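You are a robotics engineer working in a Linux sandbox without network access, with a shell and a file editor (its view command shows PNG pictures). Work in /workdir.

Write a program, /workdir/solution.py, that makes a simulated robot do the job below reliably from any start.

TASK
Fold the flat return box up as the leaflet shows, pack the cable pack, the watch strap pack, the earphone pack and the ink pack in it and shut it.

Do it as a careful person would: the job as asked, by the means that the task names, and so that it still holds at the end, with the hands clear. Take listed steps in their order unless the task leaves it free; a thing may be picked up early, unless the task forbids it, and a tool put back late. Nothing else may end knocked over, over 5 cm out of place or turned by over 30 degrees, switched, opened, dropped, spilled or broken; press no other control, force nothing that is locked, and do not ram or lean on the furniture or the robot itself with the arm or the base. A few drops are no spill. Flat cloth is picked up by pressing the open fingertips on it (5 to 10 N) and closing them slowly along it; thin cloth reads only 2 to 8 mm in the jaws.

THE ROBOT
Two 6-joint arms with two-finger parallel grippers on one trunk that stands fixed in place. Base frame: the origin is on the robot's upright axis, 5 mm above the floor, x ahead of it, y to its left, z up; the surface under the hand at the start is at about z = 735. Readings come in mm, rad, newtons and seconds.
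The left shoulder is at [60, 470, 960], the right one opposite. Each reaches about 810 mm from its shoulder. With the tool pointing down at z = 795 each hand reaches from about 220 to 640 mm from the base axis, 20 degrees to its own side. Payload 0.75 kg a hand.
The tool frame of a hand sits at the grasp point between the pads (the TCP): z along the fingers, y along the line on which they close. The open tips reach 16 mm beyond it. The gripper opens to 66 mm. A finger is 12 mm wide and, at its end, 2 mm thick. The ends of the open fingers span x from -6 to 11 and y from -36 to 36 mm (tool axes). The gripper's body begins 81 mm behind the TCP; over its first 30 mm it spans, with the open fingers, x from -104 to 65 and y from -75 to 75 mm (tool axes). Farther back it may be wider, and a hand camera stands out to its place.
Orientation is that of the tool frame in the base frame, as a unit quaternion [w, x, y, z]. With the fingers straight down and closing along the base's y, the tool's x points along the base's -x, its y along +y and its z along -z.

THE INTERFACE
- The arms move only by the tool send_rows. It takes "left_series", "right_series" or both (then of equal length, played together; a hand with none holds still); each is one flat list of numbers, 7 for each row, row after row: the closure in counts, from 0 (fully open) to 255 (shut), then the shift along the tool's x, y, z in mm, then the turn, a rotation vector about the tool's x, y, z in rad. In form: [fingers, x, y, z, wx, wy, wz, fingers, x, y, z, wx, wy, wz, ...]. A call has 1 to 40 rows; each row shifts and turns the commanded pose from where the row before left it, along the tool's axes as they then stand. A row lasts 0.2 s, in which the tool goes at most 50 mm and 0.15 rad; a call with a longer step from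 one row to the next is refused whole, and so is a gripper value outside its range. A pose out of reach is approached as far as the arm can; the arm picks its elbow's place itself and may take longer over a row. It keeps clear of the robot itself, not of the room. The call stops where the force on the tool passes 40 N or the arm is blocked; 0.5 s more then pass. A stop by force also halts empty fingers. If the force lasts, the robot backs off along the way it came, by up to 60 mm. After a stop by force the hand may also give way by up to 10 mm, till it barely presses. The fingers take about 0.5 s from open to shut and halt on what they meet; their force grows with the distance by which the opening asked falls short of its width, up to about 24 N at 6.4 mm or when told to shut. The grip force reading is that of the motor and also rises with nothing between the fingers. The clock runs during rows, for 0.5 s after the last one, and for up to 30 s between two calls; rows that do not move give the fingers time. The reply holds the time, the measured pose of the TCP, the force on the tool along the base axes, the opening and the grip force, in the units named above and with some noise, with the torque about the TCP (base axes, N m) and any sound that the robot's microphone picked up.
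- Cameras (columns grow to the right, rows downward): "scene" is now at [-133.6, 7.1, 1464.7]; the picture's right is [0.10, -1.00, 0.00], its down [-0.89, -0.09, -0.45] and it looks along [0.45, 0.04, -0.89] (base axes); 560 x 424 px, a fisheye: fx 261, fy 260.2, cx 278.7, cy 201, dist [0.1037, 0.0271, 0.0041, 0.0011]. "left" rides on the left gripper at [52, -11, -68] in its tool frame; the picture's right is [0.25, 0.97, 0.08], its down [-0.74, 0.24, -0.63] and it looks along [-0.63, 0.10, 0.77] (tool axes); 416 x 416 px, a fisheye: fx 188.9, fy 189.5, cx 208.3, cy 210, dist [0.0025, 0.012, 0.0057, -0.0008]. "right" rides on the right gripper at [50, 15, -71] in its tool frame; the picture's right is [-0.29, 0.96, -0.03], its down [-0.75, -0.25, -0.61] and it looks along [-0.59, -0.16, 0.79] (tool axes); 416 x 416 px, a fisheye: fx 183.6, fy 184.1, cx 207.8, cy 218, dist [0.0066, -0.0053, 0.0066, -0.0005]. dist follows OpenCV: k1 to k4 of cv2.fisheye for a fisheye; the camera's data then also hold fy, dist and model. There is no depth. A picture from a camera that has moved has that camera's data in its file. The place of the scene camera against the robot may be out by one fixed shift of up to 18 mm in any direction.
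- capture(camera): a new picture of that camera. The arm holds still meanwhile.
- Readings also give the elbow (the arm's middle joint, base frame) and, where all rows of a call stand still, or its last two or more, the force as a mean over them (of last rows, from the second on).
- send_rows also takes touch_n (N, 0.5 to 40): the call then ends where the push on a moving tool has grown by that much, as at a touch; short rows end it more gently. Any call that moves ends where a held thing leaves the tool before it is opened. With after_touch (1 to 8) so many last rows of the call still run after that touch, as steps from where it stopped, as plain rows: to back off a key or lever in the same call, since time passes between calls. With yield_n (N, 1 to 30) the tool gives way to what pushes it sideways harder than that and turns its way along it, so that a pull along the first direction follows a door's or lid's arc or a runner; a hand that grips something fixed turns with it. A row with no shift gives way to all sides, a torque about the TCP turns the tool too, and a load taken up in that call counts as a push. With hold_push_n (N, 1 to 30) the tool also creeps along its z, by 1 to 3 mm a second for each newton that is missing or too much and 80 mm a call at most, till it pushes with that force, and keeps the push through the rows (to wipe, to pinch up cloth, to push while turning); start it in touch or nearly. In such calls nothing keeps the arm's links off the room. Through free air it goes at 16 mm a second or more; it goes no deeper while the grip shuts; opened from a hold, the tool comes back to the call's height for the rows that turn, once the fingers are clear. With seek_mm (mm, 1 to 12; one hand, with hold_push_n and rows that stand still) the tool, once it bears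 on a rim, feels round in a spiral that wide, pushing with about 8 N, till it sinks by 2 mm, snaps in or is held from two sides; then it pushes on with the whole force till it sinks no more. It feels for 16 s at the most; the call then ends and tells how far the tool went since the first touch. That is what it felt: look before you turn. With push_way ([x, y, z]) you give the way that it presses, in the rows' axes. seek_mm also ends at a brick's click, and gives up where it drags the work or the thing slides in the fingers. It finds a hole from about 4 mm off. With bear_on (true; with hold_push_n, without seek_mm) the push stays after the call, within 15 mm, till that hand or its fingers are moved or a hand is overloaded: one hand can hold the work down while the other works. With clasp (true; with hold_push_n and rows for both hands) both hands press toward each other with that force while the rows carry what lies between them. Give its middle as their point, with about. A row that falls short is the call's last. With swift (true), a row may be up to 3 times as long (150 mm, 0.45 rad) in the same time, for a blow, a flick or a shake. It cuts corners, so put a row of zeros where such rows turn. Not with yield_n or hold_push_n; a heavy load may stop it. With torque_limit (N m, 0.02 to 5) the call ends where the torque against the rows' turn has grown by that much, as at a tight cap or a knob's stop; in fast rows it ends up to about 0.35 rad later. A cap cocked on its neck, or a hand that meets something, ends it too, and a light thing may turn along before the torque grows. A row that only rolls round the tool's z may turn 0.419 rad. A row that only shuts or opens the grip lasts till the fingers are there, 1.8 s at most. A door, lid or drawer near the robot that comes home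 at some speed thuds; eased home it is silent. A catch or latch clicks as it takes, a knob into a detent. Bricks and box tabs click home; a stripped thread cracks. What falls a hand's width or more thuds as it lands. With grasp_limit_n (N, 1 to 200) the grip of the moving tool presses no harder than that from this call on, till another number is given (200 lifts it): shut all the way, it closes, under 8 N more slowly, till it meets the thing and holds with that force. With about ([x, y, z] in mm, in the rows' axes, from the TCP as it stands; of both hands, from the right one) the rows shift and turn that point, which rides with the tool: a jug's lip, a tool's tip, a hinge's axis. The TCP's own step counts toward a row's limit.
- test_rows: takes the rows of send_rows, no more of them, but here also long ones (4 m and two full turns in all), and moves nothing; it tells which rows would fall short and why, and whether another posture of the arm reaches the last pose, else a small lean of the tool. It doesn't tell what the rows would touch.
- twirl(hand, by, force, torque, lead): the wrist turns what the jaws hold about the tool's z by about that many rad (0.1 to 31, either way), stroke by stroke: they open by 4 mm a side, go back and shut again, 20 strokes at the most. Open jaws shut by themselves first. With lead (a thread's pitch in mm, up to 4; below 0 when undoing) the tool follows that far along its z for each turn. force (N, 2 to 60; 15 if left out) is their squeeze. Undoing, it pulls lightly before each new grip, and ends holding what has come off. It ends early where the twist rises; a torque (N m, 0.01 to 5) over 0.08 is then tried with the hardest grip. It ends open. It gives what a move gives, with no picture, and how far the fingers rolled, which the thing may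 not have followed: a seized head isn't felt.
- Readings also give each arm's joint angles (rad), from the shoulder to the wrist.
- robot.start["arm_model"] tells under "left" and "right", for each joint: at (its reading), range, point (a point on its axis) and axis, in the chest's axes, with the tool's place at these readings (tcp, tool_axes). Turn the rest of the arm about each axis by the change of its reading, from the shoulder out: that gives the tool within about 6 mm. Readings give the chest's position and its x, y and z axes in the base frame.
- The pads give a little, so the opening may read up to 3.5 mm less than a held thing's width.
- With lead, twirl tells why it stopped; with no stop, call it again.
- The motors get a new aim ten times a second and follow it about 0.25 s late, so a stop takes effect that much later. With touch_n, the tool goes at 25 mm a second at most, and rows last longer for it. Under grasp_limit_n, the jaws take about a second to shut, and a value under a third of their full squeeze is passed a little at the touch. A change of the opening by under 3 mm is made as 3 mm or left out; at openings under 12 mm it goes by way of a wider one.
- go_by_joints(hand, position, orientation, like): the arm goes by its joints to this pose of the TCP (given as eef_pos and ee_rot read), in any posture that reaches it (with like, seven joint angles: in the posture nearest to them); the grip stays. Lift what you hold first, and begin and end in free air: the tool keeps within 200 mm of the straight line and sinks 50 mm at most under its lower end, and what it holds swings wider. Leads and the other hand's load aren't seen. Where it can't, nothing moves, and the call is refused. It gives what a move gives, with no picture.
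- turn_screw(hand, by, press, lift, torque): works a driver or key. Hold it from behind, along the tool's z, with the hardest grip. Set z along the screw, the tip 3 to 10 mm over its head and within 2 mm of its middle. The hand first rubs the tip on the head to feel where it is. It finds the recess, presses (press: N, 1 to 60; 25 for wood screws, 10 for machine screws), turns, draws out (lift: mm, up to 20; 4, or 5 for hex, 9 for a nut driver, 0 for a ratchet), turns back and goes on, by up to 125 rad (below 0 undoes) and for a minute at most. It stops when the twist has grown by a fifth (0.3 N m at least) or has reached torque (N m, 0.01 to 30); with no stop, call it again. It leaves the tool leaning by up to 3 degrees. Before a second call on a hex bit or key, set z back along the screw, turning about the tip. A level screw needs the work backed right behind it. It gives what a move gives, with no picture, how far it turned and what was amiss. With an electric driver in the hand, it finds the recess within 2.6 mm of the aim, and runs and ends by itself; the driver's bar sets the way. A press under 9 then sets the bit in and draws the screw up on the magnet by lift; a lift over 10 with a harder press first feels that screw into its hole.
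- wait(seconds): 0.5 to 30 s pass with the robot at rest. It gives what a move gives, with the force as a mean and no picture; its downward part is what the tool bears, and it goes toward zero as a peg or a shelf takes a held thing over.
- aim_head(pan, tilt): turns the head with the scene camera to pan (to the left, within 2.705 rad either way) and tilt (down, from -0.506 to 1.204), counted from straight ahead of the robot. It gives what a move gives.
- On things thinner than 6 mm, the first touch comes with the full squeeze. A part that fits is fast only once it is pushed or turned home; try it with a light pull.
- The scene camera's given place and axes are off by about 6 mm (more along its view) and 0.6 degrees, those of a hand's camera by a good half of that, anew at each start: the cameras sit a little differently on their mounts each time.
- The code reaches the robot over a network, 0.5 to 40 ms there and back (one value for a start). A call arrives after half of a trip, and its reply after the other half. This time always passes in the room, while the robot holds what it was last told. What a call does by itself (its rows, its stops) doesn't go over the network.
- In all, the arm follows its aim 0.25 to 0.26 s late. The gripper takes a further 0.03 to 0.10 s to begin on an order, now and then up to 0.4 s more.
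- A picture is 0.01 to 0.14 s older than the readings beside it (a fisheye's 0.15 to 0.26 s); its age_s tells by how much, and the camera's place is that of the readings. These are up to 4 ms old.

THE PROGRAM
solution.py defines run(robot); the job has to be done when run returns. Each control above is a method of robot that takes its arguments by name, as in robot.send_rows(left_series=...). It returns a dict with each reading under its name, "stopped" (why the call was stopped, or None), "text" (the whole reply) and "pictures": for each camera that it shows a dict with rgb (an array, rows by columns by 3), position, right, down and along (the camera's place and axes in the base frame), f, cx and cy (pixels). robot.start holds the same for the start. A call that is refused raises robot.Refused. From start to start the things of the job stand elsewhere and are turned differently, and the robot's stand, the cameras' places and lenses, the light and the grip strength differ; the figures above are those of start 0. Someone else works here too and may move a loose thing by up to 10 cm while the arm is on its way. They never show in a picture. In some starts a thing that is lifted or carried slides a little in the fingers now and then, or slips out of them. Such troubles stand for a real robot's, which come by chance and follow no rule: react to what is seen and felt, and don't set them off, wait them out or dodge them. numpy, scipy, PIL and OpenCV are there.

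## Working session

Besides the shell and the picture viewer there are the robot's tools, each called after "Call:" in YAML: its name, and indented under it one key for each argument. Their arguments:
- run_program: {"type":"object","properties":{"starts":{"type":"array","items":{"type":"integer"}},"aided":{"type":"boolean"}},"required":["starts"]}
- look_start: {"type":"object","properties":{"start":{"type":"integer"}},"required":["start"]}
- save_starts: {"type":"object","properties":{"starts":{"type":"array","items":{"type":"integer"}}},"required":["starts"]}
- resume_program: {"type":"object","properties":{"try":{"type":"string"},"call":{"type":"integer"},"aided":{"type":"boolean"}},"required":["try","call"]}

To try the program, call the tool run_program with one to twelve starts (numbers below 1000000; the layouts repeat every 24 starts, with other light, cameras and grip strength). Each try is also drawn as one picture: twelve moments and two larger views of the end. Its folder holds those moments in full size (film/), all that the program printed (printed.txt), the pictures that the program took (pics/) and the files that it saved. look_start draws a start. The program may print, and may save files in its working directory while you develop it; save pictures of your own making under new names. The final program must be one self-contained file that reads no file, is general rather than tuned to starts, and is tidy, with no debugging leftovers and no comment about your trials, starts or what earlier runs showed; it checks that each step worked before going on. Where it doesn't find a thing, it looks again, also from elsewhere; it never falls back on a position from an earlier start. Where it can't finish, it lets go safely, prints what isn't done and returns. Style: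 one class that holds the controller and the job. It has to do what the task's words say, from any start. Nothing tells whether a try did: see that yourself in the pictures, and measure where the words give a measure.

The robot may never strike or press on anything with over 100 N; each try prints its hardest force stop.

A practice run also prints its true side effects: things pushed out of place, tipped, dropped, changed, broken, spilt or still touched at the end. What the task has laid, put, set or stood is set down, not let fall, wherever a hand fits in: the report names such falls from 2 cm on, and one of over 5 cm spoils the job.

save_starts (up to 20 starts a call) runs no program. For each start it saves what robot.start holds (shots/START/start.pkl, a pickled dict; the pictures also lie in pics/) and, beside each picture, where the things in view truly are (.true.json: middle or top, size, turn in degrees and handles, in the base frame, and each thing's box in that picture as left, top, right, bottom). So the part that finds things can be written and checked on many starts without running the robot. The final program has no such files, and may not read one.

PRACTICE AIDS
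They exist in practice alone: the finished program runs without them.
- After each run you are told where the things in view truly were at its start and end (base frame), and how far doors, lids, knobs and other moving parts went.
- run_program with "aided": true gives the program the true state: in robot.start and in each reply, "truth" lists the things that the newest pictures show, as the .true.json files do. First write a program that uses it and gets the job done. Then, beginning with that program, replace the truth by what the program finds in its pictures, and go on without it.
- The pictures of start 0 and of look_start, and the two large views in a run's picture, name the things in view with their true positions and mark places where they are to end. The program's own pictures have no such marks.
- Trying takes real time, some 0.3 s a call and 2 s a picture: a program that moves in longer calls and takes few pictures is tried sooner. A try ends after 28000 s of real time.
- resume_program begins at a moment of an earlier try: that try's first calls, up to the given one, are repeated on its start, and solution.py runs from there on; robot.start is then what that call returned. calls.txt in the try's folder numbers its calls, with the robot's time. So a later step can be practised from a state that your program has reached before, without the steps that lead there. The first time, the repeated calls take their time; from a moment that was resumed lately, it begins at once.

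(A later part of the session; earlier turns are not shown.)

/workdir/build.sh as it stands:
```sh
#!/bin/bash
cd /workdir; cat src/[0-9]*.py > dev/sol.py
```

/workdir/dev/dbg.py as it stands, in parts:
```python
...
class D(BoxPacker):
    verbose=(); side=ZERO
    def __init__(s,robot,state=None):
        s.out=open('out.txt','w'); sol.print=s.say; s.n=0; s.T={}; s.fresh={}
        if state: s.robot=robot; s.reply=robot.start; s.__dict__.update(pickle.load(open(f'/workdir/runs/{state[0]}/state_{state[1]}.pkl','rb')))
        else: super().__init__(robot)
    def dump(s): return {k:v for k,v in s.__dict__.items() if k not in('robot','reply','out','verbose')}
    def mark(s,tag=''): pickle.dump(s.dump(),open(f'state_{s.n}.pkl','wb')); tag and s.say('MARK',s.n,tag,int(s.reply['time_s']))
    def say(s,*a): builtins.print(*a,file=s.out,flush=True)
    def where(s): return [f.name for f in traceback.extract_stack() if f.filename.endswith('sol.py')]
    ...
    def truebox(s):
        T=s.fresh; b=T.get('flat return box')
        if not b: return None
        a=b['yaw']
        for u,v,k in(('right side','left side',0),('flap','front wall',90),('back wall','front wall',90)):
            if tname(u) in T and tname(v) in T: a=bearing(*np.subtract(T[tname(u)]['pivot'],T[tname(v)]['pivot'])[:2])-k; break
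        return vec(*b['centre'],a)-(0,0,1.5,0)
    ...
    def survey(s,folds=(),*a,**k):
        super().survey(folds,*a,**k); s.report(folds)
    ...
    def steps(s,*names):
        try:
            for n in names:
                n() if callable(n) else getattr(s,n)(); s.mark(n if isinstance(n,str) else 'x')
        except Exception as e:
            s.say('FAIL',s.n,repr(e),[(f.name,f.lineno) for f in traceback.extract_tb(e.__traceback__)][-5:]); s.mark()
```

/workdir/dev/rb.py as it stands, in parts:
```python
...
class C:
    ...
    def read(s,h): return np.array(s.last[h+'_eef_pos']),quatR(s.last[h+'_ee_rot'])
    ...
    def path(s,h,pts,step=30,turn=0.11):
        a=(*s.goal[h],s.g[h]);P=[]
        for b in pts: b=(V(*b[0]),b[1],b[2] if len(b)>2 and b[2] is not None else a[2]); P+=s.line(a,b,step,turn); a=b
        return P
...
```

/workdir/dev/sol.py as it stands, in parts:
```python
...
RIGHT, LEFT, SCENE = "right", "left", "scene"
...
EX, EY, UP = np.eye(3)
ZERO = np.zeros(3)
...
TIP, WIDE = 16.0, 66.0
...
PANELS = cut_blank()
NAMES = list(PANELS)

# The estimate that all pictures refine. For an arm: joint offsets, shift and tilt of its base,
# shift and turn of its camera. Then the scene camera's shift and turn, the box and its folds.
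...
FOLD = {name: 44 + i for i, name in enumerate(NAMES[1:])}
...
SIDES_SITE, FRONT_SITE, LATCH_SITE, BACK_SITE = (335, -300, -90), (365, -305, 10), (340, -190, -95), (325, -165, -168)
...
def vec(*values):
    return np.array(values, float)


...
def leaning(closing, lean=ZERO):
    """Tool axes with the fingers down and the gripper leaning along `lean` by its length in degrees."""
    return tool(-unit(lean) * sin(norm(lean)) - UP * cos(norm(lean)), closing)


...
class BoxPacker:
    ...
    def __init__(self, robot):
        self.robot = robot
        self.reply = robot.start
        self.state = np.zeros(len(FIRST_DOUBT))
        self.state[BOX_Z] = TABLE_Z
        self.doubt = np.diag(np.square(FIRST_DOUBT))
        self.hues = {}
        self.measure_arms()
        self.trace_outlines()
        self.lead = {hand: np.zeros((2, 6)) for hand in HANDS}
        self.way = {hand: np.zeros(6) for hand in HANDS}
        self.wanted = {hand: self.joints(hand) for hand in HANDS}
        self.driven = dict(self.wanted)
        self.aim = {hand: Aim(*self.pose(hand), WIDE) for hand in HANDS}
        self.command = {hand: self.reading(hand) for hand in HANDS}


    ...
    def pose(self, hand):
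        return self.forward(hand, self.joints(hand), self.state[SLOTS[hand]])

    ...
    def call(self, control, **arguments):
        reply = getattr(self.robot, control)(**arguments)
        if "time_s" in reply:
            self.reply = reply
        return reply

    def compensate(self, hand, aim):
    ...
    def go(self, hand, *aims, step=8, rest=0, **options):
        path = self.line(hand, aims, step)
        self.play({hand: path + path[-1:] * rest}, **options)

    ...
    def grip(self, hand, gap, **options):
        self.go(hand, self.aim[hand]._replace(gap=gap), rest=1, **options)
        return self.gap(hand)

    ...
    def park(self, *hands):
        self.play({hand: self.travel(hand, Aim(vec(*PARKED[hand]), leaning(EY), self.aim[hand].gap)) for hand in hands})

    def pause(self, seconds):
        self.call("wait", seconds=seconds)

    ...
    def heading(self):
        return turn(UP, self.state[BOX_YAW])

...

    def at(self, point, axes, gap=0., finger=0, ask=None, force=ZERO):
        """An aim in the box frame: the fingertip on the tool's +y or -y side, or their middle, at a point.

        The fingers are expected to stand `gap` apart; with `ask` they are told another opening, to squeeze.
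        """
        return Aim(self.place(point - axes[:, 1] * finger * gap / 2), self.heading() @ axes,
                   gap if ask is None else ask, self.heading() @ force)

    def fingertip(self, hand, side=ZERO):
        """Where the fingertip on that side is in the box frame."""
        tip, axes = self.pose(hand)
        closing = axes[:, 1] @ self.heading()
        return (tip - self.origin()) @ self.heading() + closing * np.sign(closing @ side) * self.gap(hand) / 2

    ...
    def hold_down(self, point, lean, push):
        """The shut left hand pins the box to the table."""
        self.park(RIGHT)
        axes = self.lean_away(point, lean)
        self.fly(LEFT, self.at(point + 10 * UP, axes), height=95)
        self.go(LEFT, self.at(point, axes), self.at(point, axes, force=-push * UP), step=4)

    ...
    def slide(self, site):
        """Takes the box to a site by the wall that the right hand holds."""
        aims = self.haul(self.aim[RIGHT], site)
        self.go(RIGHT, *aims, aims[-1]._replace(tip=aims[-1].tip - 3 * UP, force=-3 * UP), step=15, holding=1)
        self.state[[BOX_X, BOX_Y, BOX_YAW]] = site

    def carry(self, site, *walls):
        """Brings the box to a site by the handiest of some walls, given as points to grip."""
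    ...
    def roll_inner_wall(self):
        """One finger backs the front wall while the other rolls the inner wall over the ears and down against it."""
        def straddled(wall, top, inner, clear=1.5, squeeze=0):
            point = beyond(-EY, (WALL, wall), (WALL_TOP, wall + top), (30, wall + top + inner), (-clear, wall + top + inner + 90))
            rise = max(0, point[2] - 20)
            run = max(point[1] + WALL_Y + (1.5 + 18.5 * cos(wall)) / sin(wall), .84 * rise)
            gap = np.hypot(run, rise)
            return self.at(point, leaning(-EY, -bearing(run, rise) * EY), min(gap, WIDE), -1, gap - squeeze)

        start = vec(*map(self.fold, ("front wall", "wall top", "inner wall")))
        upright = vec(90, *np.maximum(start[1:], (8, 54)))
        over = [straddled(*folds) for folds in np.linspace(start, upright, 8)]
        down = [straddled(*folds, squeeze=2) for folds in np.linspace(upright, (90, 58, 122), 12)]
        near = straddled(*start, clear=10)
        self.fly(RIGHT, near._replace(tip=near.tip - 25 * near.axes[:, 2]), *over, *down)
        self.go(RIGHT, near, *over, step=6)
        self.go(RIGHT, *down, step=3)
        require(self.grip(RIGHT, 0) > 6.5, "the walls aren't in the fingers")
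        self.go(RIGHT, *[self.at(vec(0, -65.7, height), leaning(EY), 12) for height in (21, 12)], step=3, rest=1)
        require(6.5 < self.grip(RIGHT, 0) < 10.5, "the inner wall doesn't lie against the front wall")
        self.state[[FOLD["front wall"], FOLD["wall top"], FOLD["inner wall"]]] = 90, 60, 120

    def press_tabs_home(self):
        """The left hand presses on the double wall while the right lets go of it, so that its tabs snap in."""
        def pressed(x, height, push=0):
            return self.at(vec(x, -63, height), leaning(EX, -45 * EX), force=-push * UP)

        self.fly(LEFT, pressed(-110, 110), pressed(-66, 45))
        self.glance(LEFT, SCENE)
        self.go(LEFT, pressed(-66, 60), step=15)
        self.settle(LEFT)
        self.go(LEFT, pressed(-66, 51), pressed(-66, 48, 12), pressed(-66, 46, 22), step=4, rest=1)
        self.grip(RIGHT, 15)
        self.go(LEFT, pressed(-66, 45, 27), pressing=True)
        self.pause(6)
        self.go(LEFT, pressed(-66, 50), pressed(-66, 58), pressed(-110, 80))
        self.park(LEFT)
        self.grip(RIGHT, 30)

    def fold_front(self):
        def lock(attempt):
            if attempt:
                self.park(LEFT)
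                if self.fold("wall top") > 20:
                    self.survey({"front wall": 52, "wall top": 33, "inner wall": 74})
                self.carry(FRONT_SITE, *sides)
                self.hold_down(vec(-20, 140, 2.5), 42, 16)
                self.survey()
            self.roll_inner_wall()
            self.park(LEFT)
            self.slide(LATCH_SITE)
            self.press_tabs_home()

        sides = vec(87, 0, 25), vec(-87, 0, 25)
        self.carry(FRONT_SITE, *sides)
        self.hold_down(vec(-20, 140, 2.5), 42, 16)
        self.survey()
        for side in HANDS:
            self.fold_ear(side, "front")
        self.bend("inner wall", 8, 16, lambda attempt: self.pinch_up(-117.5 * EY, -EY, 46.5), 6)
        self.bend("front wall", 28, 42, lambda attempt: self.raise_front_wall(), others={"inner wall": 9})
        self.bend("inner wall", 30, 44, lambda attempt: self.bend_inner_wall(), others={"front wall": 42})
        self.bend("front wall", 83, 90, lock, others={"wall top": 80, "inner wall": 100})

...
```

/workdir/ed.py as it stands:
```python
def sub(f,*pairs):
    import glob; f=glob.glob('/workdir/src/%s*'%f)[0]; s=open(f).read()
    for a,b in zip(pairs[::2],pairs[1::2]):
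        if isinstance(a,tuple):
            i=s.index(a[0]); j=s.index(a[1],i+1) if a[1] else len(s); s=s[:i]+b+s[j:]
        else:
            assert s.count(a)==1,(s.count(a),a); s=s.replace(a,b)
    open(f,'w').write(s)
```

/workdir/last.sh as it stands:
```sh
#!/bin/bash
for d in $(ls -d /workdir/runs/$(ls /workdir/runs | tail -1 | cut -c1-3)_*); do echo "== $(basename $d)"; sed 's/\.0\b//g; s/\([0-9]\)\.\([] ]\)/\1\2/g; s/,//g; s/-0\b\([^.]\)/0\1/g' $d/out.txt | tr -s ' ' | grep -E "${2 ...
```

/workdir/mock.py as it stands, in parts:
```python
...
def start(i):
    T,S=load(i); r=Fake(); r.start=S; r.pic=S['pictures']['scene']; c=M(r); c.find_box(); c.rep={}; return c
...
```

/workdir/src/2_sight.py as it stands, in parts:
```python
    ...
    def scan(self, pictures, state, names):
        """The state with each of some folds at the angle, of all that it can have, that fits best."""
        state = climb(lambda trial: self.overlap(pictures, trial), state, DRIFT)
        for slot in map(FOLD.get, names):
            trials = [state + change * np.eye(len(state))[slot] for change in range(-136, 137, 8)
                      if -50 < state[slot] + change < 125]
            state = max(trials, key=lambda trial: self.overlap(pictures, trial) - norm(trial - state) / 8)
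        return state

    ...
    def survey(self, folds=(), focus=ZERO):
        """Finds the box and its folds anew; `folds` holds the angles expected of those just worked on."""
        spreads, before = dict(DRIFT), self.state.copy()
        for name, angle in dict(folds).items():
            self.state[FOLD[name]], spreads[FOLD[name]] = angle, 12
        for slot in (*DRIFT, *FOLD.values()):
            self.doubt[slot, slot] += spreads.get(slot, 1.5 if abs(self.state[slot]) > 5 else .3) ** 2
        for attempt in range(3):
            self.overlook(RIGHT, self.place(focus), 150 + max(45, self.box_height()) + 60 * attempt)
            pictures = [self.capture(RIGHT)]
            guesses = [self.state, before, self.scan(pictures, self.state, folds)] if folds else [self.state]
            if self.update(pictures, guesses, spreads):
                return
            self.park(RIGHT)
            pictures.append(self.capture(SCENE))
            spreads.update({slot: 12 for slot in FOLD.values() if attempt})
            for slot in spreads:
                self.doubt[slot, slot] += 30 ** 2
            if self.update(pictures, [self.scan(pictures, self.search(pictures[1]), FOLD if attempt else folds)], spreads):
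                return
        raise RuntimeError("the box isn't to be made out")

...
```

```bash
cd /workdir; ./last.sh 90
```

```text
== 096_start20
 99 pinch_up r [-137.2 -0.2 4.6] e [ 1 0 0] g 61.9 0 F [-1 1 2] ls0
 102 pinch_up r [-129.3 0.2 1.8] e [0 0 0] g 50.3 5 F [-5 3 8] ls0
 103 pinch_up r [-126.8 -0.4 0.4] e [ 0 -1 3] g 47.9 0 F [ 4 -5 20] ls-0
 104 pinch_up r [-125.7 -0.2 0.6] e [ 0 -1 0] g 45.2 9 F [-4 2 14] ls0
 105 pinch_up r [-109.7 -0.4 34.7] e [1 0 0] g 42.5 9 F [-1 2 23] ls48
 106 pinch_up r [-126.1 0.2 28.7] e [-2 1 2] g 49.3 0 F [0 0 -2] ls20
 107 pinch_up r [-126.1 0.2 28.7] e [-2 1 2] g 49.3 0 F [ 0 -1 -2] ls20
109 230s [ 331 -309 -89] e -1 -2 0 163/4 ls=22(20)
116 243s [ 330 -315 -88] e -1 1 0 165/5 ls=43(35)
121 257s [ 332 -321 -88] e 0 0 0 165/2 ls=62(63)
129 285s [ 331 -326 -88] e 0 -1 0 157/10 ls=84(85) lfe=-1(-1) lbe=-10(-1)
MARK 129 x 285
MARK 129 x 285
137 299s [ 363 -302 10] e 0 1 0 185/1
144 315s [ 364 -306 10] e 0 1 0 150/0
155 342s [ 363 -306 10] e -2 1 0 136/1 rfe=88(90)
167 371s [ 365 -306 10] e -1 2 0 148/1 lfe=86(89)
178 395s [ 364 -304 10] e 0 2 0 116/1 wt=-1(4) iw=15 lfe=83(89)
188 417s [ 365 -307 10] e 1 0 0 175/0 fw=40 iw=15(12) lfe=83(89)
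199 438s [ 366 -307 10] e 1 -1 0 162/0 fw=37(36) wt=-1(5) iw=44(38) lfe=83(89)
 200 roll_inner_wall r [ -0.3 -143.7 76.2] e [0 1 0] g 52.7 0 F [-2 1 2] fw36 wt5 iw38
 203 roll_inner_wall r [ -0.1 -120.9 61 ] e [0 1 0] g 52.7 0 F [ 3 -2 -3] fw36 wt5 iw38
 204 roll_inner_wall r [ 0.7 -93 74.5] e [ 1 -2 1] g 65.6 0 F [ 3 -3 -2] fw55 wt6 iw40
 205 roll_inner_wall r [ 1.1 -60.3 74.9] e [ 1 -2 1] g 65.6 0 F [ 2 -3 -1] fw76 wt8 iw48
 206 roll_inner_wall r [ 0.9 -43.4 71.1] e [ 1 -2 2] g 65.6 0 F [ 1 -1 1] fw88 wt9 iw50
 207 roll_inner_wall r [ 1 -37.5 55.7] e [ 1 0 4] g 44.9 2 F [ 2 -1 1] fw91 wt15 iw72
 208 roll_inner_wall r [ 3.2 -51 32.9] e [3 1 9] g 18.4 6 F [-4 0 7] fw90 wt25 iw122
 209 roll_inner_wall r [ 3.3 -56.9 29.2] e [3 4 9] g 11.6 32 F [-7 2 16] fw90 wt41 iw126
 210 roll_inner_wall r [ 3.1 -59.5 27.4] e [3 2 7] g 8.8 33 F [-4 2 12] fw91 wt51 iw124
 211 roll_inner_wall r [ 3.4 -56.5 16.9] e [3 3 5] g 12.6 2 F [-2 2 4] fw90 wt52 iw121
 212 roll_inner_wall r [ 3.9 -60.5 16.2] e [4 1 4] g 8.2 31 F [-3 1 3] fw91 wt57 iw122
 215 press_tabs_home l [-110.1 -62.5 110.5] e [0 1 0] g 0 26 F [-2 -2 1] fw91 wt59 iw120
217 473s [ 347 -189 -94] e 2 1 0 277/0 lfe=84(90)
 218 press_tabs_home l [-68.6 -61.3 57.8] e [-3 2 -2] g 0 25 F [-3 -2 2] fw91 wt59 iw120
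 221 press_tabs_home l [-66.2 -62.3 53.2] e [0 1 6] g 0 26 F [-3 0 28] fw90 wt60 iw119
 222 press_tabs_home l [-66.3 -62.5 53.1] e [0 1 7] g 0 26 F [ 1 1 27] fw90 wt61 iw118
 223 press_tabs_home r [ 3.9 -60.7 12.3] e [4 4 2] g 15.3 0 F [0 0 2] fw89 wt72 iw101
 224 press_tabs_home l [-66.5 -62.6 52.2] e [0 0 7] g 0 26 F [ 5 -1 35] fw89 wt72 iw101
 226 press_tabs_home l [-67.3 -65.9 54.5] e [-1 -3 -4] g 0 26 F [ 5 4 -5] fw90 wt64 iw110
 227 press_tabs_home l [-101.8 -69.2 73.8] e [ 2 -6 -3] g 0 26 F [ 8 4 -5] fw90 wt59 iw116
 228 press_tabs_home l [-108.3 -69.6 77.3] e [ 2 -7 -3] g 0 26 F [ 8 3 -4] fw90 wt58 iw116
 >> 229 park stopped in row 8 (left hand): the force on the tool passed its limit at 40 N (the readings are from after the stop)
 229 park l [-159.2 -92.3 105.8] e [ 296 -13 -124] g 0 27 F [-1 -2 -1] fw90 wt55 iw114
front wall: a hand ran into something
 BAD 233 survey 134/57
235 505s [333 -92 -89] e -1 2 0 360/1 fw=53(52) wt=25(41) iw=83(71)
238 513s [332 -92 -90] e -2 2 0 127/1 fw=57(52) wt=20(41) iw=82(71)
246 529s [ 366 -308 11] e -1 1 0 188/2 fw=57(52) wt=9(41) iw=96(70)
253 545s [ 366 -307 11] e 0 2 0 133/1 wt=11(41) iw=97(70)
 254 roll_inner_wall r [ 0.4 -92.4 79.8] e [ 0 -4 1] g 55.8 0 F [-1 1 1] fw52 wt41 iw70
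 257 roll_inner_wall r [ 0.7 -69.7 58.1] e [ 1 -2 -1] g 50.7 0 F [ 1 0 2] fw52 wt41 iw70
 258 roll_inner_wall r [ 2 -52.4 49.4] e [ 2 -6 0] g 40.1 1 F [ 3 -3 -3] fw64 wt42 iw75
 259 roll_inner_wall r [ 2.2 -45.2 46.5] e [ 2 -6 1] g 40.5 1 F [ 2 -3 1] fw72 wt42 iw75
 260 roll_inner_wall r [ 1.9 -46.7 37.8] e [ 2 -2 8] g 28.2 17 F [-5 -2 14] fw83 wt21 iw107
 261 roll_inner_wall r [ 2.2 -47.6 30.4] e [ 2 8 10] g 21.8 32 F [-7 3 24] fw91 wt24 iw117
 262 roll_inner_wall r [ 2.2 -47.6 30.4] e [ 2 8 10] g 21.8 32 F [-7 3 24] fw91 wt29 iw114
 >> 263 roll_inner_wall stopped in row 5 (right hand): the force on the tool passed its limit at 47 N (the readings are from after the stop)
 263 roll_inner_wall r [ 2.3 -47.5 30 ] e [ 2 7 18] g 21.8 32 F [1 0 5] fw91 wt35 iw109
front wall: a hand ran into something
267 566s [ 362 -290 11] e -1 2 0 163/0 fw=55(52) wt=9(34) iw=92(71)
276 587s [ 365 -306 11] e -1 2 0 180/0 wt=4(34) iw=96(71)
283 602s [ 365 -307 10] e -1 2 0 135/1 iw=96(71)
 284 roll_inner_wall r [ 2.4 -90.4 84.8] e [3 2 3] g 59.8 0 F [-2 0 2] fw52 wt34 iw71
 287 roll_inner_wall r [ 0.7 -71.1 61.4] e [ 0 0 0] g 54.7 0 F [ 0 0 2] fw52 wt34 iw71
 288 roll_inner_wall r [ 2.5 -52 52.7] e [ 2 -5 1] g 42.2 0 F [ 1 -3 -1] fw66 wt36 iw75
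 289 roll_inner_wall r [ 2.5 -43.6 48.3] e [ 2 -5 1] g 42.2 1 F [ 2 -3 -1] fw75 wt36 iw76
 290 roll_inner_wall r [ 2.2 -48.6 32.1] e [ 2 -3 2] g 25.2 1 F [ 2 0 1] fw86 wt45 iw98
 291 roll_inner_wall r [ 2.1 -61.3 22.6] e [2 1 2] g 8.5 12 F [-1 2 1] fw91 wt59 iw120
 292 roll_inner_wall r [ 2.2 -61.4 22.6] e [2 1 2] g 8.5 12 F [-2 1 0] fw91 wt60 iw120
 293 roll_inner_wall r [ 2.3 -58.2 12.8] e [2 1 1] g 12.6 1 F [-2 0 3] fw90 wt58 iw117
 294 roll_inner_wall r [ 2.3 -61.6 12.5] e [ 2 0 0] g 8.2 33 F [-2 -1 4] fw91 wt59 iw120
 297 press_tabs_home l [-110.9 -65.7 111.1] e [-1 -3 1] g 0 26 F [-3 -3 2] fw90 wt60 iw119
301 641s [ 347 -190 -94] e 0 4 0 266/0 lfe=84(90)
 302 press_tabs_home l [-65.1 -61.5 61.3] e [1 2 1] g 0 26 F [-3 -2 2] fw90 wt60 iw119
 305 press_tabs_home l [-63.2 -61.5 52.8] e [3 1 6] g 0 26 F [ 1 2 26] fw90 wt61 iw118
 306 press_tabs_home l [-63.1 -61.4 52.6] e [3 2 7] g 0 26 F [ 5 2 30] fw90 wt63 iw117
 307 press_tabs_home r [ 5 -58.3 9.2] e [ 6 6 -2] g 15.6 2 F [-1 2 4] fw89 wt73 iw99
 308 press_tabs_home l [-63.4 -62.2 51.4] e [3 1 6] g 0 26 F [ 7 3 38] fw89 wt73 iw99
 310 press_tabs_home l [-66 -67.2 55.8] e [ 0 -4 -2] g 0 26 F [ 5 2 -5] fw89 wt65 iw107
 311 press_tabs_home l [-100.5 -75.3 67.9] e [ 3 -12 -9] g 0 26 F [11 3 -9] fw90 wt56 iw116
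 312 press_tabs_home l [-106.9 -75.4 71.3] e [ 3 -12 -9] g 0 26 F [12 4 -9] fw90 wt56 iw116
 >> 313 park stopped in row 8 (left hand): the force on the tool passed its limit at 40 N (the readings are from after the stop)
 313 park l [-159.9 -93.6 99.6] e [ 296 -19 -130] g 0 26 F [-1 -2 -1] fw90 wt54 iw117
front wall: a hand ran into something
 BAD 317 survey 142/51
319 675s [316 -92 -94] e -1 3 0 310/24 fw=54(52) wt=58(41) iw=118(71)
FAIL 319 RuntimeError("the front wall doesn't stay folded") [('steps' 71) ('fold_front' 1109) ('bend' 865) ('require' 222)]
```

```bash
cd /workdir; ls runs/096_start20/film; cat mont.py; python mont.py v/m.jpg runs/096_start20/p0217_scene.jpg runs/096_start20/p0217_left.jpg 2>&1 | tail -1
```

```text
00_207s.png
01_234s.png
02_280s.png
03_313s.png
04_348s.png
05_389s.png
06_457s.png
07_501s.png
08_535s.png
09_597s.png
10_676s.png
11_676s.png
import sys,cv2,numpy as np
def mont(files,cols,scale=1,crop=None,label=True):
    ims=[]
    for f in files:
        im=cv2.imread(f) if isinstance(f,str) else f
        if crop: im=im[crop[1]:crop[3],crop[0]:crop[2]]
        im=cv2.resize(im,None,fx=scale,fy=scale,interpolation=cv2.INTER_CUBIC)
        if label and isinstance(f,str): cv2.putText(im,f[-28:],(3,14),0,0.45,(0,255,255),1)
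        ims.append(im)
    h=max(i.shape[0] for i in ims);w=max(i.shape[1] for i in ims)
    rows=(len(ims)+cols-1)//cols
    M=np.zeros((rows*h,cols*w,3),np.uint8)
    for k,i in enumerate(ims): M[k//cols*h:k//cols*h+i.shape[0],k%cols*w:k%cols*w+i.shape[1]]=i
    return M
if __name__=='__main__':
    cv2.imwrite(sys.argv[1],mont(sys.argv[4:],int(sys.argv[2]),float(sys.argv[3])))
ValueError: invalid literal for int() with base 10: 'runs/096_start20/p0217_scene.jpg'
```

View /workdir/runs/096_start20/p0217_scene.jpg

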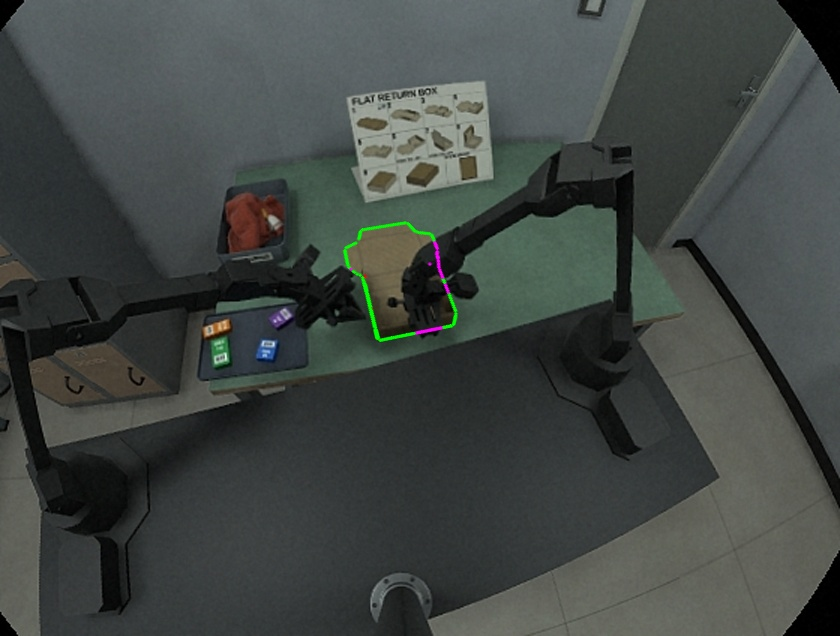

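```bash
cd /workdir; python - <<'E'
from ed import sub
sub(3,"def straddled(wall, top, inner, clear=1.5, squeeze=0):","def straddled(wall, top, inner, push=0, clear=1.5, squeeze=0):",
"min(gap, WIDE), -1, gap - squeeze)","min(gap, WIDE), -1, gap - squeeze, push * EY)",
('''        start = vec(*map(self.fold, ("front wall"''',"        near = "),'''        start = vec(*map(self.fold, FRONT), 0)
        upright = vec(90, *np.maximum(start[1:3], (8, 54)), 4)
        over = [straddled(*stage) for stage in np.linspace(start, upright, 8)]
        down = [straddled(*stage, squeeze=2) for stage in np.linspace(upright, (90, 58, 122, 1), 12)]
''',"self.go(RIGHT, near, *over, step=6)","self.go(RIGHT, near, *over, step=6, rest=1)",
"*[self.at(vec(0, -65.7, height), leaning(EY), 12) for height in (21, 12)], step=3, rest=1)","*[self.at(vec(x, -65.7, z), leaning(EY), 12) for x, z in ((0, 21), (0, 12), (35, 12))], step=4, rest=1)",
'''        self.state[[FOLD["front wall"], FOLD["wall top"], FOLD["inner wall"]]] = 90, 60, 120\n''',"        self.expect(FRONT, (90, 60, 120))\n",
"while the right lets go of it, so","while the right eases its grip, so",
("        self.go(LEFT, pressed(-66, 51)","        self.go(LEFT, pressed(-66, 50)"),'''        self.go(LEFT, pressed(-66, 53), pressed(-66, 51, 10), step=4)
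        for push in (24, 28, 31):
            self.go(LEFT, pressed(-66, 50, push), pressing=True)
            self.heard = ""
            self.grip(RIGHT, 14)
            self.grip(RIGHT, 0, grasp_limit_n=5)
            self.pause(3)
            if "click" in self.heard:
                break
        self.grip(RIGHT, 18, grasp_limit_n=200)
        self.pause(6)
''',
("        def lock(attempt):","        sides = vec(87"),'''        def lock(attempt):
            if attempt:
                self.park(LEFT)
                self.carry(FRONT_SITE, *sides)
                self.hold_down(vec(-20, 140, 2.5), 42, 16)
                self.survey()
            try:
                self.roll_inner_wall()
                self.park(LEFT)
                self.slide(LATCH_SITE)
                self.press_tabs_home()
            finally:
                self.expect(FRONT, SPRUNG_BACK)

''')
sub(0,"NAMES = list(PANELS)\n",'NAMES = list(PANELS)\nFRONT, SPRUNG_BACK = ("front wall", "wall top", "inner wall"), (52, 38, 71)\n',"        self.hues = {}\n","        self.hues, self.heard = {}, \"\"\n")
sub(1,"            self.reply = reply\n","            self.reply = reply\n        self.heard += \"\".join(re.findall(\"heard:(.*)\", reply[\"text\"]))\n",
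"    def at(self","    def expect(self, names, angles):\n        self.state[[FOLD[name] for name in names]] = angles\n\n    def at(self")
sub(2,"            self.state[FOLD[name]], spreads[FOLD[name]] = angle, 12","            self.state[FOLD[name]], spreads[FOLD[name]] = angle, 2 if name == \"wall top\" else 12",
"        for slot in map(FOLD.get, names):\n            trials","        for slot in [FOLD[name] for name in names if name != \"wall top\"]:\n            trials")
s=open('dev/dbg.py').read()
s=s.replace("    verbose=(); side=ZERO","    verbose=(); side=ZERO; heard=''")
open('dev/dbg.py','w').write(s)
E
./build.sh; cat > solution.py <<'E'
import sys; sys.path.insert(0,'/workdir/dev')
from dbg import *
def run(robot):
    c=D(robot,('096_start20',199)); c.verbose=['roll_inner_wall','press_tabs_home']; c.watch=['front wall','wall top','inner wall']; c.side=EY
    c.carry=c.hold_down=lambda *a:0
    def w(): c.verbose=[]; del c.carry, c.hold_down
    c.dump=lambda:{k:v for k,v in D.dump(c).items() if not callable(v)}
    c.steps('fold_front',w,'fold_back')
E
```

```text
(no output)
```

Call:
resume_program:
  try: "096_start20"
  call: 199
  aided: true

```text
start 20: the program ran to its end; ended at 542 s after 63 calls; force stops 1, the hardest at 40 N; side effects: goods tray was pushed out of place; picture: runs/097_start20/film.png
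truly, at the start (base frame, mm): flat return box middle [358.0, -400.0, 732.0], turned -163.0 degrees; cable pack middle [387.0, 53.0, 743.0], turned -94.0 degrees; flat return box inside top [359.0, -402.0, 734.0], turned -163.0 degrees; watch strap pack middle [454.0, 55.0, 743.0], turned 179.0 degrees; earphone pack middle [350.0, -51.0, 744.0], turned 62.0 degrees; ink pack middle [420.0, -100.0, 743.0], turned 18.0 degrees; flat return box front wall middle [332.0, -312.0, 732.0], turned to -0.0 degrees (shut 90.0, open 0.0); flat return box right side middle [254.0, -432.0, 732.0], turned to 0.0 degrees (shut 90.0, open 0.0); flat return box wall top middle [324.0, -288.0, 732.0], turned to -0.0 degrees (shut 90.0, open 0.0); flat return box back wall middle [385.0, -488.0, 732.0], turned to -0.0 degrees (shut 90.0, open 0.0); flat return box left side middle [463.0, -369.0, 732.0], turned to 0.0 degrees (shut 90.0, open 0.0); flat return box right front ear middle [227.0, -342.0, 732.0], turned to -0.0 degrees (shut 90.0, open 0.0); flat return box inner wall middle [317.0, -263.0, 732.0], turned to 0.0 degrees (shut 90.0, open 0.0); flat return box left front ear middle [435.0, -278.0, 732.0], turned to -0.0 degrees (shut 90.0, open 0.0); flat return box right back ear middle [281.0, -519.0, 732.0], turned to 0.0 degrees (shut 90.0, open 0.0); flat return box left back ear middle [489.0, -456.0, 732.0], turned to 0.0 degrees (shut 90.0, open 0.0)
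truly, at the end (base frame, mm): flat return box middle [338.0, -118.0, 732.0], turned -89.0 degrees; cable pack middle [347.0, 244.0, 743.0], turned -90.0 degrees; flat return box inside top [340.0, -118.0, 734.0], turned -89.0 degrees; watch strap pack middle [414.0, 248.0, 743.0], turned -176.0 degrees; earphone pack middle [318.0, 138.0, 744.0], turned 66.0 degrees; ink pack middle [392.0, 93.0, 743.0], turned 23.0 degrees; flat return box inner wall middle [264.0, -119.0, 780.0], turned to 71.0 degrees (shut 90.0, open 0.0); flat return box left front ear middle [270.0, -59.0, 757.0], turned to 87.3 degrees (shut 90.0, open 0.0); flat return box left side middle [337.0, -29.0, 755.0], turned to 84.9 degrees (shut 90.0, open 0.0); flat return box wall top middle [242.0, -119.0, 771.0], turned to 43.4 degrees (shut 90.0, open 0.0); flat return box front wall middle [255.0, -119.0, 750.0], turned to 52.4 degrees (shut 90.0, open 0.0); flat return box left back ear middle [428.0, -27.0, 755.0], turned to -0.8 degrees (shut 90.0, open 0.0); flat return box right side middle [340.0, -205.0, 755.0], turned to 86.9 degrees (shut 90.0, open 0.0); flat return box back wall middle [430.0, -116.0, 732.0], turned to -0.2 degrees (shut 90.0, open 0.0); flat return box right back ear middle [431.0, -209.0, 754.0], turned to -12.7 degrees (shut 90.0, open 0.0); flat return box lid middle [517.0, -114.0, 732.0], turned to 0.2 degrees (shut 90.0, open 0.0)
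truly, parts that move: flat return box front wall turns from 90 (shut) to 0 (open) degrees: -0 at the start, -0.1 to 90.6 on the way, 52.4 at the end; flat return box right side turns from 90 (shut) to 0 (open) degrees: 0 at the start, 0 to 89.8 on the way, 86.9 at the end; flat return box wall top turns from 90 (shut) to 0 (open) degrees: -0 at the start, -0 to 75.9 on the way, 43.4 at the end; flat return box back wall turns from 90 (shut) to 0 (open) degrees: -0 at the start, -1.1 to 2.7 on the way, -0.2 at the end; flat return box left side turns from 90 (shut) to 0 (open) degrees: 0 at the start, 0 to 142.2 on the way, 84.9 at the end; flat return box right front ear turns from 90 (shut) to 0 (open) degrees: -0 at the start, -12.7 to 153.2 on the way, 88.2 at the end; flat return box inner wall turns from 90 (shut) to 0 (open) degrees: 0 at the start, -0.1 to 125.3 on the way, 71 at the end; flat return box left front ear turns from 90 (shut) to 0 (open) degrees: -0 at the start, -13.1 to 152.6 on the way, 87.3 at the end
```

```bash
cd /workdir; ./last.sh 90
```

```text
== 097_start20
201 440s [ 366 -306 10] e 0 1 0 136/1 iw=43(37) lfe=84(89)
 202 roll_inner_wall r [ -0.5 -143.5 75.5] e [-1 2 0] g 51.7 0 F [-2 2 2] fw36 wt5 iw37
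 205 roll_inner_wall r [ 1.2 -122.2 61.2] e [1 0 1] g 51.7 0 F [ 3 -3 -3] fw36 wt5 iw37
 206 roll_inner_wall r [ 1.6 -91.9 75 ] e [ 2 0 2] g 64.6 0 F [ 2 -2 -1] fw57 wt6 iw40
 207 roll_inner_wall r [ 1.1 -55.4 75.2] e [1 3 2] g 64.6 0 F [ 3 -3 -1] fw81 wt8 iw47
 208 roll_inner_wall r [ 0.7 -36.9 72 ] e [1 5 3] g 64.6 0 F [ 2 -2 1] fw90 wt10 iw51
 209 roll_inner_wall r [ 3 -38.9 56.3] e [ 3 -1 5] g 43.5 6 F [ 2 -5 0] fw91 wt15 iw71
 210 roll_inner_wall r [ 4.3 -52 32.8] e [4 0 9] g 18.4 7 F [-5 -2 3] fw90 wt24 iw123
 211 roll_inner_wall r [ 4.3 -56.9 29.6] e [4 3 9] g 12.9 20 F [-5 0 16] fw90 wt37 iw125
 212 roll_inner_wall r [ 4.4 -59.4 28.1] e [4 2 8] g 10.2 32 F [0 -1 9] fw91 wt46 iw125
 213 roll_inner_wall r [ 7.4 -57.5 16.4] e [0 2 4] g 12.9 5 F [-6 0 6] fw90 wt49 iw122
 214 roll_inner_wall r [ 25.1 -56.2 13.4] e [-6 3 1] g 12.6 4 F [-8 2 2] fw90 wt52 iw122
 215 roll_inner_wall r [ 29.9 -56 13.4] e [-5 3 1] g 12.6 3 F [-7 2 1] fw90 wt52 iw121
 216 roll_inner_wall r [ 30.4 -59.7 13.5] e [-5 2 1] g 8.2 32 F [-5 1 0] fw91 wt57 iw122
 219 press_tabs_home l [-110.4 -61.7 108.9] e [0 1 -1] g 0 26 F [-3 -3 2] fw91 wt59 iw120
222 478s [ 342 -203 -94] e 0 4 0 282/0 lfe=84(90)
 223 press_tabs_home l [-69 -62 58.5] e [-3 1 -2] g 0 26 F [-4 -3 1] fw91 wt59 iw120
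 226 press_tabs_home l [-65.7 -63.5 54.1] e [ 0 0 3] g 0 26 F [ 4 2 15] fw91 wt60 iw120
 227 press_tabs_home l [-65.8 -63.7 53.8] e [ 0 -1 4] g 0 26 F [ 6 1 31] fw90 wt60 iw119
 228 press_tabs_home r [ 23.3 -59.4 13.3] e [2 2 3] g 14.6 2 F [ 1 -2 2] fw89 wt73 iw99
 229 press_tabs_home r [ 23.1 -59.7 13.1] e [2 2 3] g 13.9 4 F [ 1 -3 1] fw89 wt73 iw99
 231 press_tabs_home l [-66.7 -63.7 52.7] e [-1 -1 3] g 0 26 F [11 3 29] fw89 wt73 iw99
 232 press_tabs_home r [ 21.4 -58.1 13 ] e [0 4 2] g 14.3 9 F [ 0 -2 0] fw89 wt73 iw99
 233 press_tabs_home r [ 21.4 -58.4 13 ] e [0 3 2] g 13.9 7 F [ 1 -2 0] fw89 wt73 iw99
 235 press_tabs_home l [-67.1 -63 52.7] e [-1 0 3] g 0 25 F [ 6 2 36] fw89 wt73 iw99
 236 press_tabs_home r [ 22.2 -57.6 12.9] e [1 4 2] g 14.6 2 F [ 1 -1 -1] fw89 wt74 iw98
 237 press_tabs_home r [ 22.2 -58 12.9] e [1 4 2] g 13.9 7 F [ 2 -2 2] fw89 wt74 iw98
 239 press_tabs_home r [ 22.9 -54.5 13 ] e [1 5 2] g 18 0 F [ 2 0 1] fw89 wt74 iw98
 241 press_tabs_home l [-66.4 -66.1 54.7] e [0 -3 -3] g 0 26 F [ 7 4 -4] fw89 wt68 iw98
 242 press_tabs_home l [-101.4 -68.3 76.1] e [ 2 -5 -1] g 0 27 F [ 7 4 -4] fw89 wt60 iw108
 243 press_tabs_home l [-107.6 -69.2 78.8] e [ 2 -6 -1] g 0 26 F [ 6 3 -4] fw89 wt60 iw108
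 >> 244 park stopped in row 8 (left hand): the force on the tool passed its limit at 40 N (the readings are from after the stop)
 244 park l [-148 -92.9 113.6] e [ 320 -15 -117] g 0 27 F [0 -1 -2] fw89 wt57 iw110
front wall: a hand ran into something
248 524s [ 336 -115 -89] e 0 3 0 160/1 fw=54(52) wt=38(43) iw=73(71)
251 530s [ 335 -116 -89] e -1 2 0 133/1 wt=38(43)
front wall: the right arm doesn't reach there
255 534s [ 335 -115 -89] e -1 2 0 153/0 fw=53(52) wt=38(43) iw=73(71)
258 537s [ 335 -116 -89] e -2 2 0 133/1 wt=37(43)
front wall: the right arm doesn't reach there
262 542s [ 335 -115 -89] e -1 3 0 152/0 fw=53(52) wt=38(43) iw=72(71)
FAIL 262 RuntimeError("the front wall doesn't stay folded") [('steps' 71) ('fold_front' 1122) ('bend' 870) ('require' 223)]
```

```bash
cd /workdir; python - <<'E'
from ed import sub
sub(3,"for push in (24, 28, 31):","for push, squeeze in ((24, 10), (28, 13), (31, 17)):","self.grip(RIGHT, 0, grasp_limit_n=5)","self.grip(RIGHT, 0, grasp_limit_n=squeeze)")
E
./build.sh; cat > solution.py <<'E'
import sys; sys.path.insert(0,'/workdir/dev')
from dbg import *
class Y(D):
    ims=[]
    def call(s,control,**k):
        r=super().call(control,**k)
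        if 'left_series' in k and 'settle' not in s.where():
            p=super().call('capture',camera='scene')['pictures']['scene']; s.say('   R',s.fingertip(RIGHT),r['right_contact_force'],s.pose(RIGHT)[1][:,0]@s.heading(),s.pose(LEFT)[1][:,0]@s.heading(),s.truebox())
            s.ims.append(cv2.resize(cv2.convertScaleAbs(p['rgb'][130:250,170:330,::-1],alpha=2),None,fx=3,fy=3,interpolation=cv2.INTER_CUBIC))
        return r
def run(robot):
    c=Y(robot,('097_start20',222)); c.verbose=['press_tabs_home']; c.split=0
    c.steps('press_tabs_home'); ims=c.ims[-6:]; ims+=[ims[0]*0]*(6-len(ims)); cv2.imwrite('crops.jpg',np.vstack([np.hstack(ims[i:i+3]) for i in (0,3)]))
E
```

```text
(no output)
```

Call:
resume_program:
  try: "097_start20"
  call: 222
  aided: true

```text
start 20: the program ran to its end; ended at 521 s after 33 calls; force stops 0; side effects: goods tray was pushed out of place; flat box front is still touched; flat box inner is still touched; picture: runs/098_start20/film.png
truly, at the start (base frame, mm): flat return box middle [358.0, -400.0, 732.0], turned -163.0 degrees; cable pack middle [387.0, 53.0, 743.0], turned -94.0 degrees; flat return box inside top [359.0, -402.0, 734.0], turned -163.0 degrees; watch strap pack middle [454.0, 55.0, 743.0], turned 179.0 degrees; earphone pack middle [350.0, -51.0, 744.0], turned 62.0 degrees; ink pack middle [420.0, -100.0, 743.0], turned 18.0 degrees; flat return box front wall middle [332.0, -312.0, 732.0], turned to -0.0 degrees (shut 90.0, open 0.0); flat return box right side middle [254.0, -432.0, 732.0], turned to 0.0 degrees (shut 90.0, open 0.0); flat return box wall top middle [324.0, -288.0, 732.0], turned to -0.0 degrees (shut 90.0, open 0.0); flat return box back wall middle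 [385.0, -488.0, 732.0], turned to -0.0 degrees (shut 90.0, open 0.0); flat return box left side middle [463.0, -369.0, 732.0], turned to 0.0 degrees (shut 90.0, open 0.0); flat return box right front ear middle [227.0, -342.0, 732.0], turned to -0.0 degrees (shut 90.0, open 0.0); flat return box inner wall middle [317.0, -263.0, 732.0], turned to 0.0 degrees (shut 90.0, open 0.0); flat return box left front ear middle [435.0, -278.0, 732.0], turned to -0.0 degrees (shut 90.0, open 0.0); flat return box right back ear middle [281.0, -519.0, 732.0], turned to 0.0 degrees (shut 90.0, open 0.0); flat return box left back ear middle [489.0, -456.0, 732.0], turned to 0.0 degrees (shut 90.0, open 0.0)
truly, at the end (base frame, mm): flat return box middle [338.0, -206.0, 732.0], turned -95.0 degrees; cable pack middle [347.0, 244.0, 743.0], turned -90.0 degrees; flat return box inside top [339.0, -207.0, 734.0], turned -95.0 degrees; watch strap pack middle [414.0, 248.0, 743.0], turned -177.0 degrees; earphone pack middle [317.0, 138.0, 744.0], turned 65.0 degrees; ink pack middle [390.0, 93.0, 743.0], turned 22.0 degrees; flat return box inner wall middle [284.0, -202.0, 763.0], turned to 93.5 degrees (shut 90.0, open 0.0); flat return box front wall middle [268.0, -201.0, 755.0], turned to 87.1 degrees (shut 90.0, open 0.0); flat return box wall top middle [269.0, -201.0, 779.0], turned to 55.7 degrees (shut 90.0, open 0.0); flat return box right side middle [331.0, -293.0, 755.0], turned to 87.9 degrees (shut 90.0, open 0.0); flat return box left side middle [345.0, -119.0, 755.0], turned to 87.9 degrees (shut 90.0, open 0.0); flat return box back wall middle [429.0, -214.0, 732.0], turned to -0.0 degrees (shut 90.0, open 0.0); flat return box right back ear middle [420.0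, -306.0, 754.0], turned to -12.7 degrees (shut 90.0, open 0.0); flat return box left back ear middle [436.0, -126.0, 755.0], turned to -0.8 degrees (shut 90.0, open 0.0); flat return box lid middle [515.0, -221.0, 732.0], turned to 0.0 degrees (shut 90.0, open 0.0); flat return box right lid wing middle [510.0, -319.0, 732.0], turned to 0.1 degrees (shut 90.0, open 0.0)
truly, parts that move: flat return box front wall turns from 90 (shut) to 0 (open) degrees: -0 at the start, -0 to 90.6 on the way, 87.1 at the end; flat return box right side turns from 90 (shut) to 0 (open) degrees: 0 at the start, 0 to 88.2 on the way, 87.9 at the end; flat return box wall top turns from 90 (shut) to 0 (open) degrees: -0 at the start, -0 to 74.5 on the way, 55.7 at the end; flat return box back wall turns from 90 (shut) to 0 (open) degrees: -0 at the start, -1 to 0.6 on the way, -0 at the end; flat return box left side turns from 90 (shut) to 0 (open) degrees: 0 at the start, 0 to 88.2 on the way, 87.9 at the end; flat return box right front ear turns from 90 (shut) to 0 (open) degrees: -0 at the start, -0 to 90.8 on the way, 89.3 at the end; flat return box inner wall turns from 90 (shut) to 0 (open) degrees: 0 at the start, 0 to 125.3 on the way, 93.5 at the end; flat return box left front ear turns from 90 (shut) to 0 (open) degrees: -0 at the start, -0 to 90.8 on the way, 89.3 at the end
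```

```bash
cd /workdir; ./last.sh 90
```

```text
== 098_start20
 223 press_tabs_home l [-112.5 -61.6 107.8] e [-2 1 -2] g 0 26 F [-3 -1 2] fw91 wt59 iw120
 R [ 23.5 -67 15.6] [-2.3 -3.3 13.1] [-1 0 0] [0 -1 0] [ 344 -207 731.5 -94 ]
227 480s [ 342 -204 -94] e -1 2 0 266/0 lfe=84(90)
 228 press_tabs_home l [-67.6 -63.5 60.5] e [-2 0 1] g 0 26 F [-3 -2 1] fw91 wt59 iw120
 R [ 21.6 -67.1 15.5] [-1.6 -2.6 10.3] [-1 0 0] [ 0 -1 0] [ 344 -206 731.5 -94 ]
 232 press_tabs_home l [-65.7 -64.4 53.6] e [ 0 -1 3] g 0 26 F [0 0 18] fw91 wt60 iw120
 R [ 21.5 -66.8 15.4] [-0.5 -1.9 10.5] [-1 0 0] [0 -1 0] [ 344 -206 731.5 -94 ]
 234 press_tabs_home l [-65.6 -64.2 53.3] e [ 0 -1 3] g 0 26 F [ 1 0 30] fw90 wt60 iw119
 R [ 21.4 -66.8 15.2] [-0.7 -2.7 8.2] [-1 0 0] [0 -1 0] [ 344 -206 731.5 -94 ]
 236 press_tabs_home r [ 21.9 -58.8 13.1] e [2 3 3] g 14.3 1 F [ 2 -2 2] fw89 wt72 iw101
 237 press_tabs_home r [ 21.7 -59.3 13 ] e [2 3 3] g 13.3 9 F [ 2 -2 2] fw89 wt72 iw101
 239 press_tabs_home l [-65.9 -64.4 52.1] e [ 0 -1 2] g 0 26 F [ 6 2 32] fw89 wt72 iw101
 R [ 21.4 -65.8 12.8] [-2.5 -1.5 2.4] [-1 0 0] [0 -1 0] [ 343 -207 730.5 -94.3]
 241 press_tabs_home r [ 21.5 -59.4 13 ] e [2 3 3] g 12.9 8 F [ 2 -2 3] fw89 wt72 iw101
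 242 press_tabs_home r [ 21.5 -59.3 13 ] e [2 3 3] g 12.9 13 F [ 3 -2 1] fw89 wt72 iw101
 244 press_tabs_home l [-66 -64.3 51.9] e [0 -1 2] g 0 26 F [ 9 3 36] fw89 wt72 iw101
 R [ 21.4 -65.7 12.9] [-2 -1.9 1.1] [-1 0 0] [0 -1 0] [ 343 -206 730.5 -94.3]
 246 press_tabs_home r [ 20.2 -57.5 12.9] e [0 4 3] g 15 1 F [ 3 -2 0] fw89 wt72 iw100
 247 press_tabs_home r [ 20.1 -58.8 12.8] e [0 4 2] g 12.9 15 F [ 2 -3 1] fw89 wt72 iw101
 249 press_tabs_home r [ 21 -54.5 13 ] e [1 5 3] g 18 0 F [ 2 -1 1] fw89 wt73 iw100
 251 press_tabs_home l [-109.8 -64.1 79.5] e [ 0 -1 0] g 0 26 F [ 4 3 -2] fw89 wt68 iw98
 R [ 21 -63.3 12.8] [-1.4 -2.4 2.2] [-1 0 0] [ 0 -1 0] [ 344 -207 730.5 -94.3]
 253 park l [-467.5 -79.5 231.4] e [ 2 -4 1] g 0 26 F [ 3 3 0] fw89 wt67 iw99
 R [ 20.9 -63.3 12.8] [-1 -2.1 2] [-1 0 0] [ 0.1 -1 0 ] [ 344 -207 730.5 -94.3]
 255 press_tabs_home r [ 21 -48.6 13.2] e [1 5 3] g 30.6 1 F [ 1 -2 1] fw87 wt56 iw94
MARK 255 press_tabs_home 520
```

View /workdir/runs/098_start20/crops.jpg

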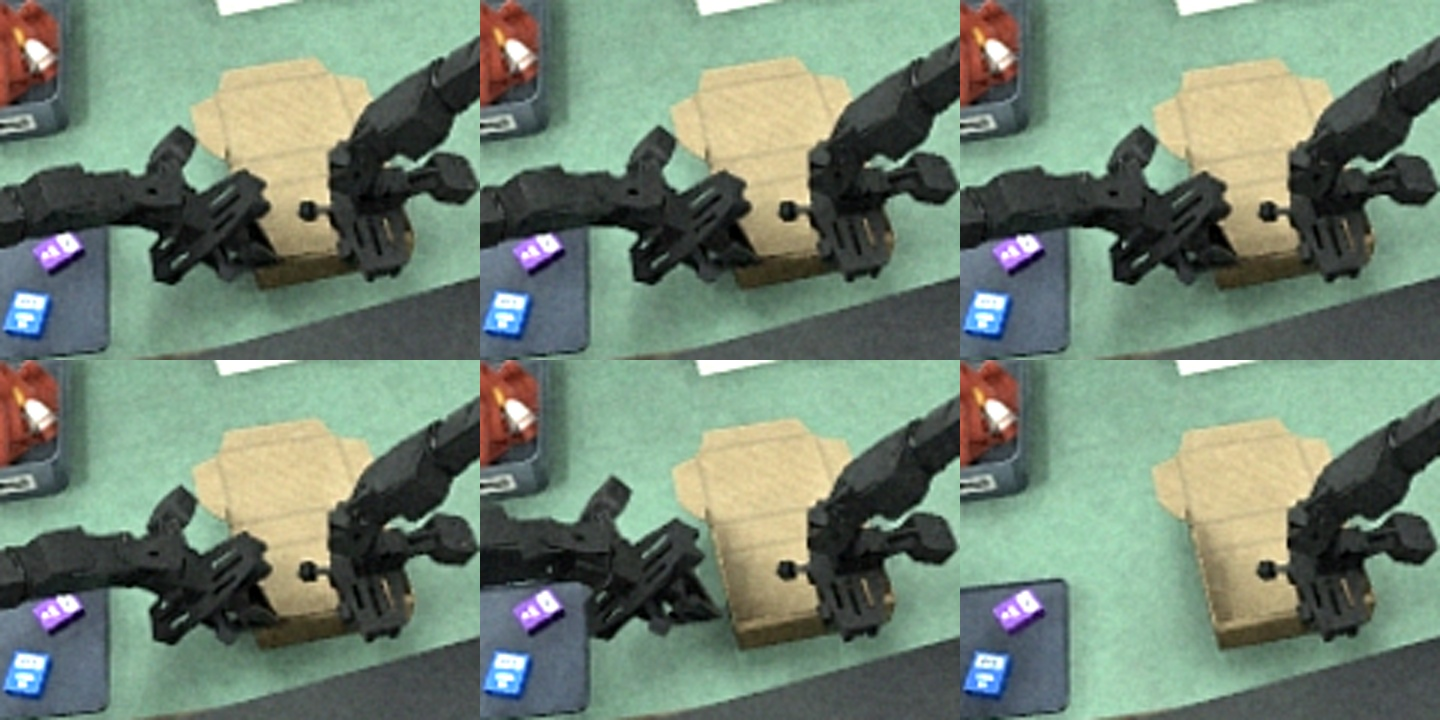

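```bash
cd /workdir; python - <<'E'
from ed import sub
sub(3,("        self.go(LEFT, pressed(-66, 53)","        self.grip(RIGHT, 18"),'''        self.go(LEFT, pressed(-66, 53), pressed(-66, 51, 10), step=4)
        self.heard = ""
        for push, squeeze in ((20, 18), (22, 14), (24, 11), (26, 8), (26, 5), (26, 3)):
            self.go(LEFT, pressed(-66, 50, push), pressing=True)
            self.grip(RIGHT, 0, grasp_limit_n=squeeze)
            if "click" in self.heard:
                break
''')
E
./build.sh; cat > solution.py <<'E'
import sys; sys.path.insert(0,'/workdir/dev')
from dbg import *
def run(robot):
    c=D(robot,('097_start20',222)); c.verbose=['press_tabs_home']; c.split=0
    c.steps('press_tabs_home')
E
```

```text
(no output)
```

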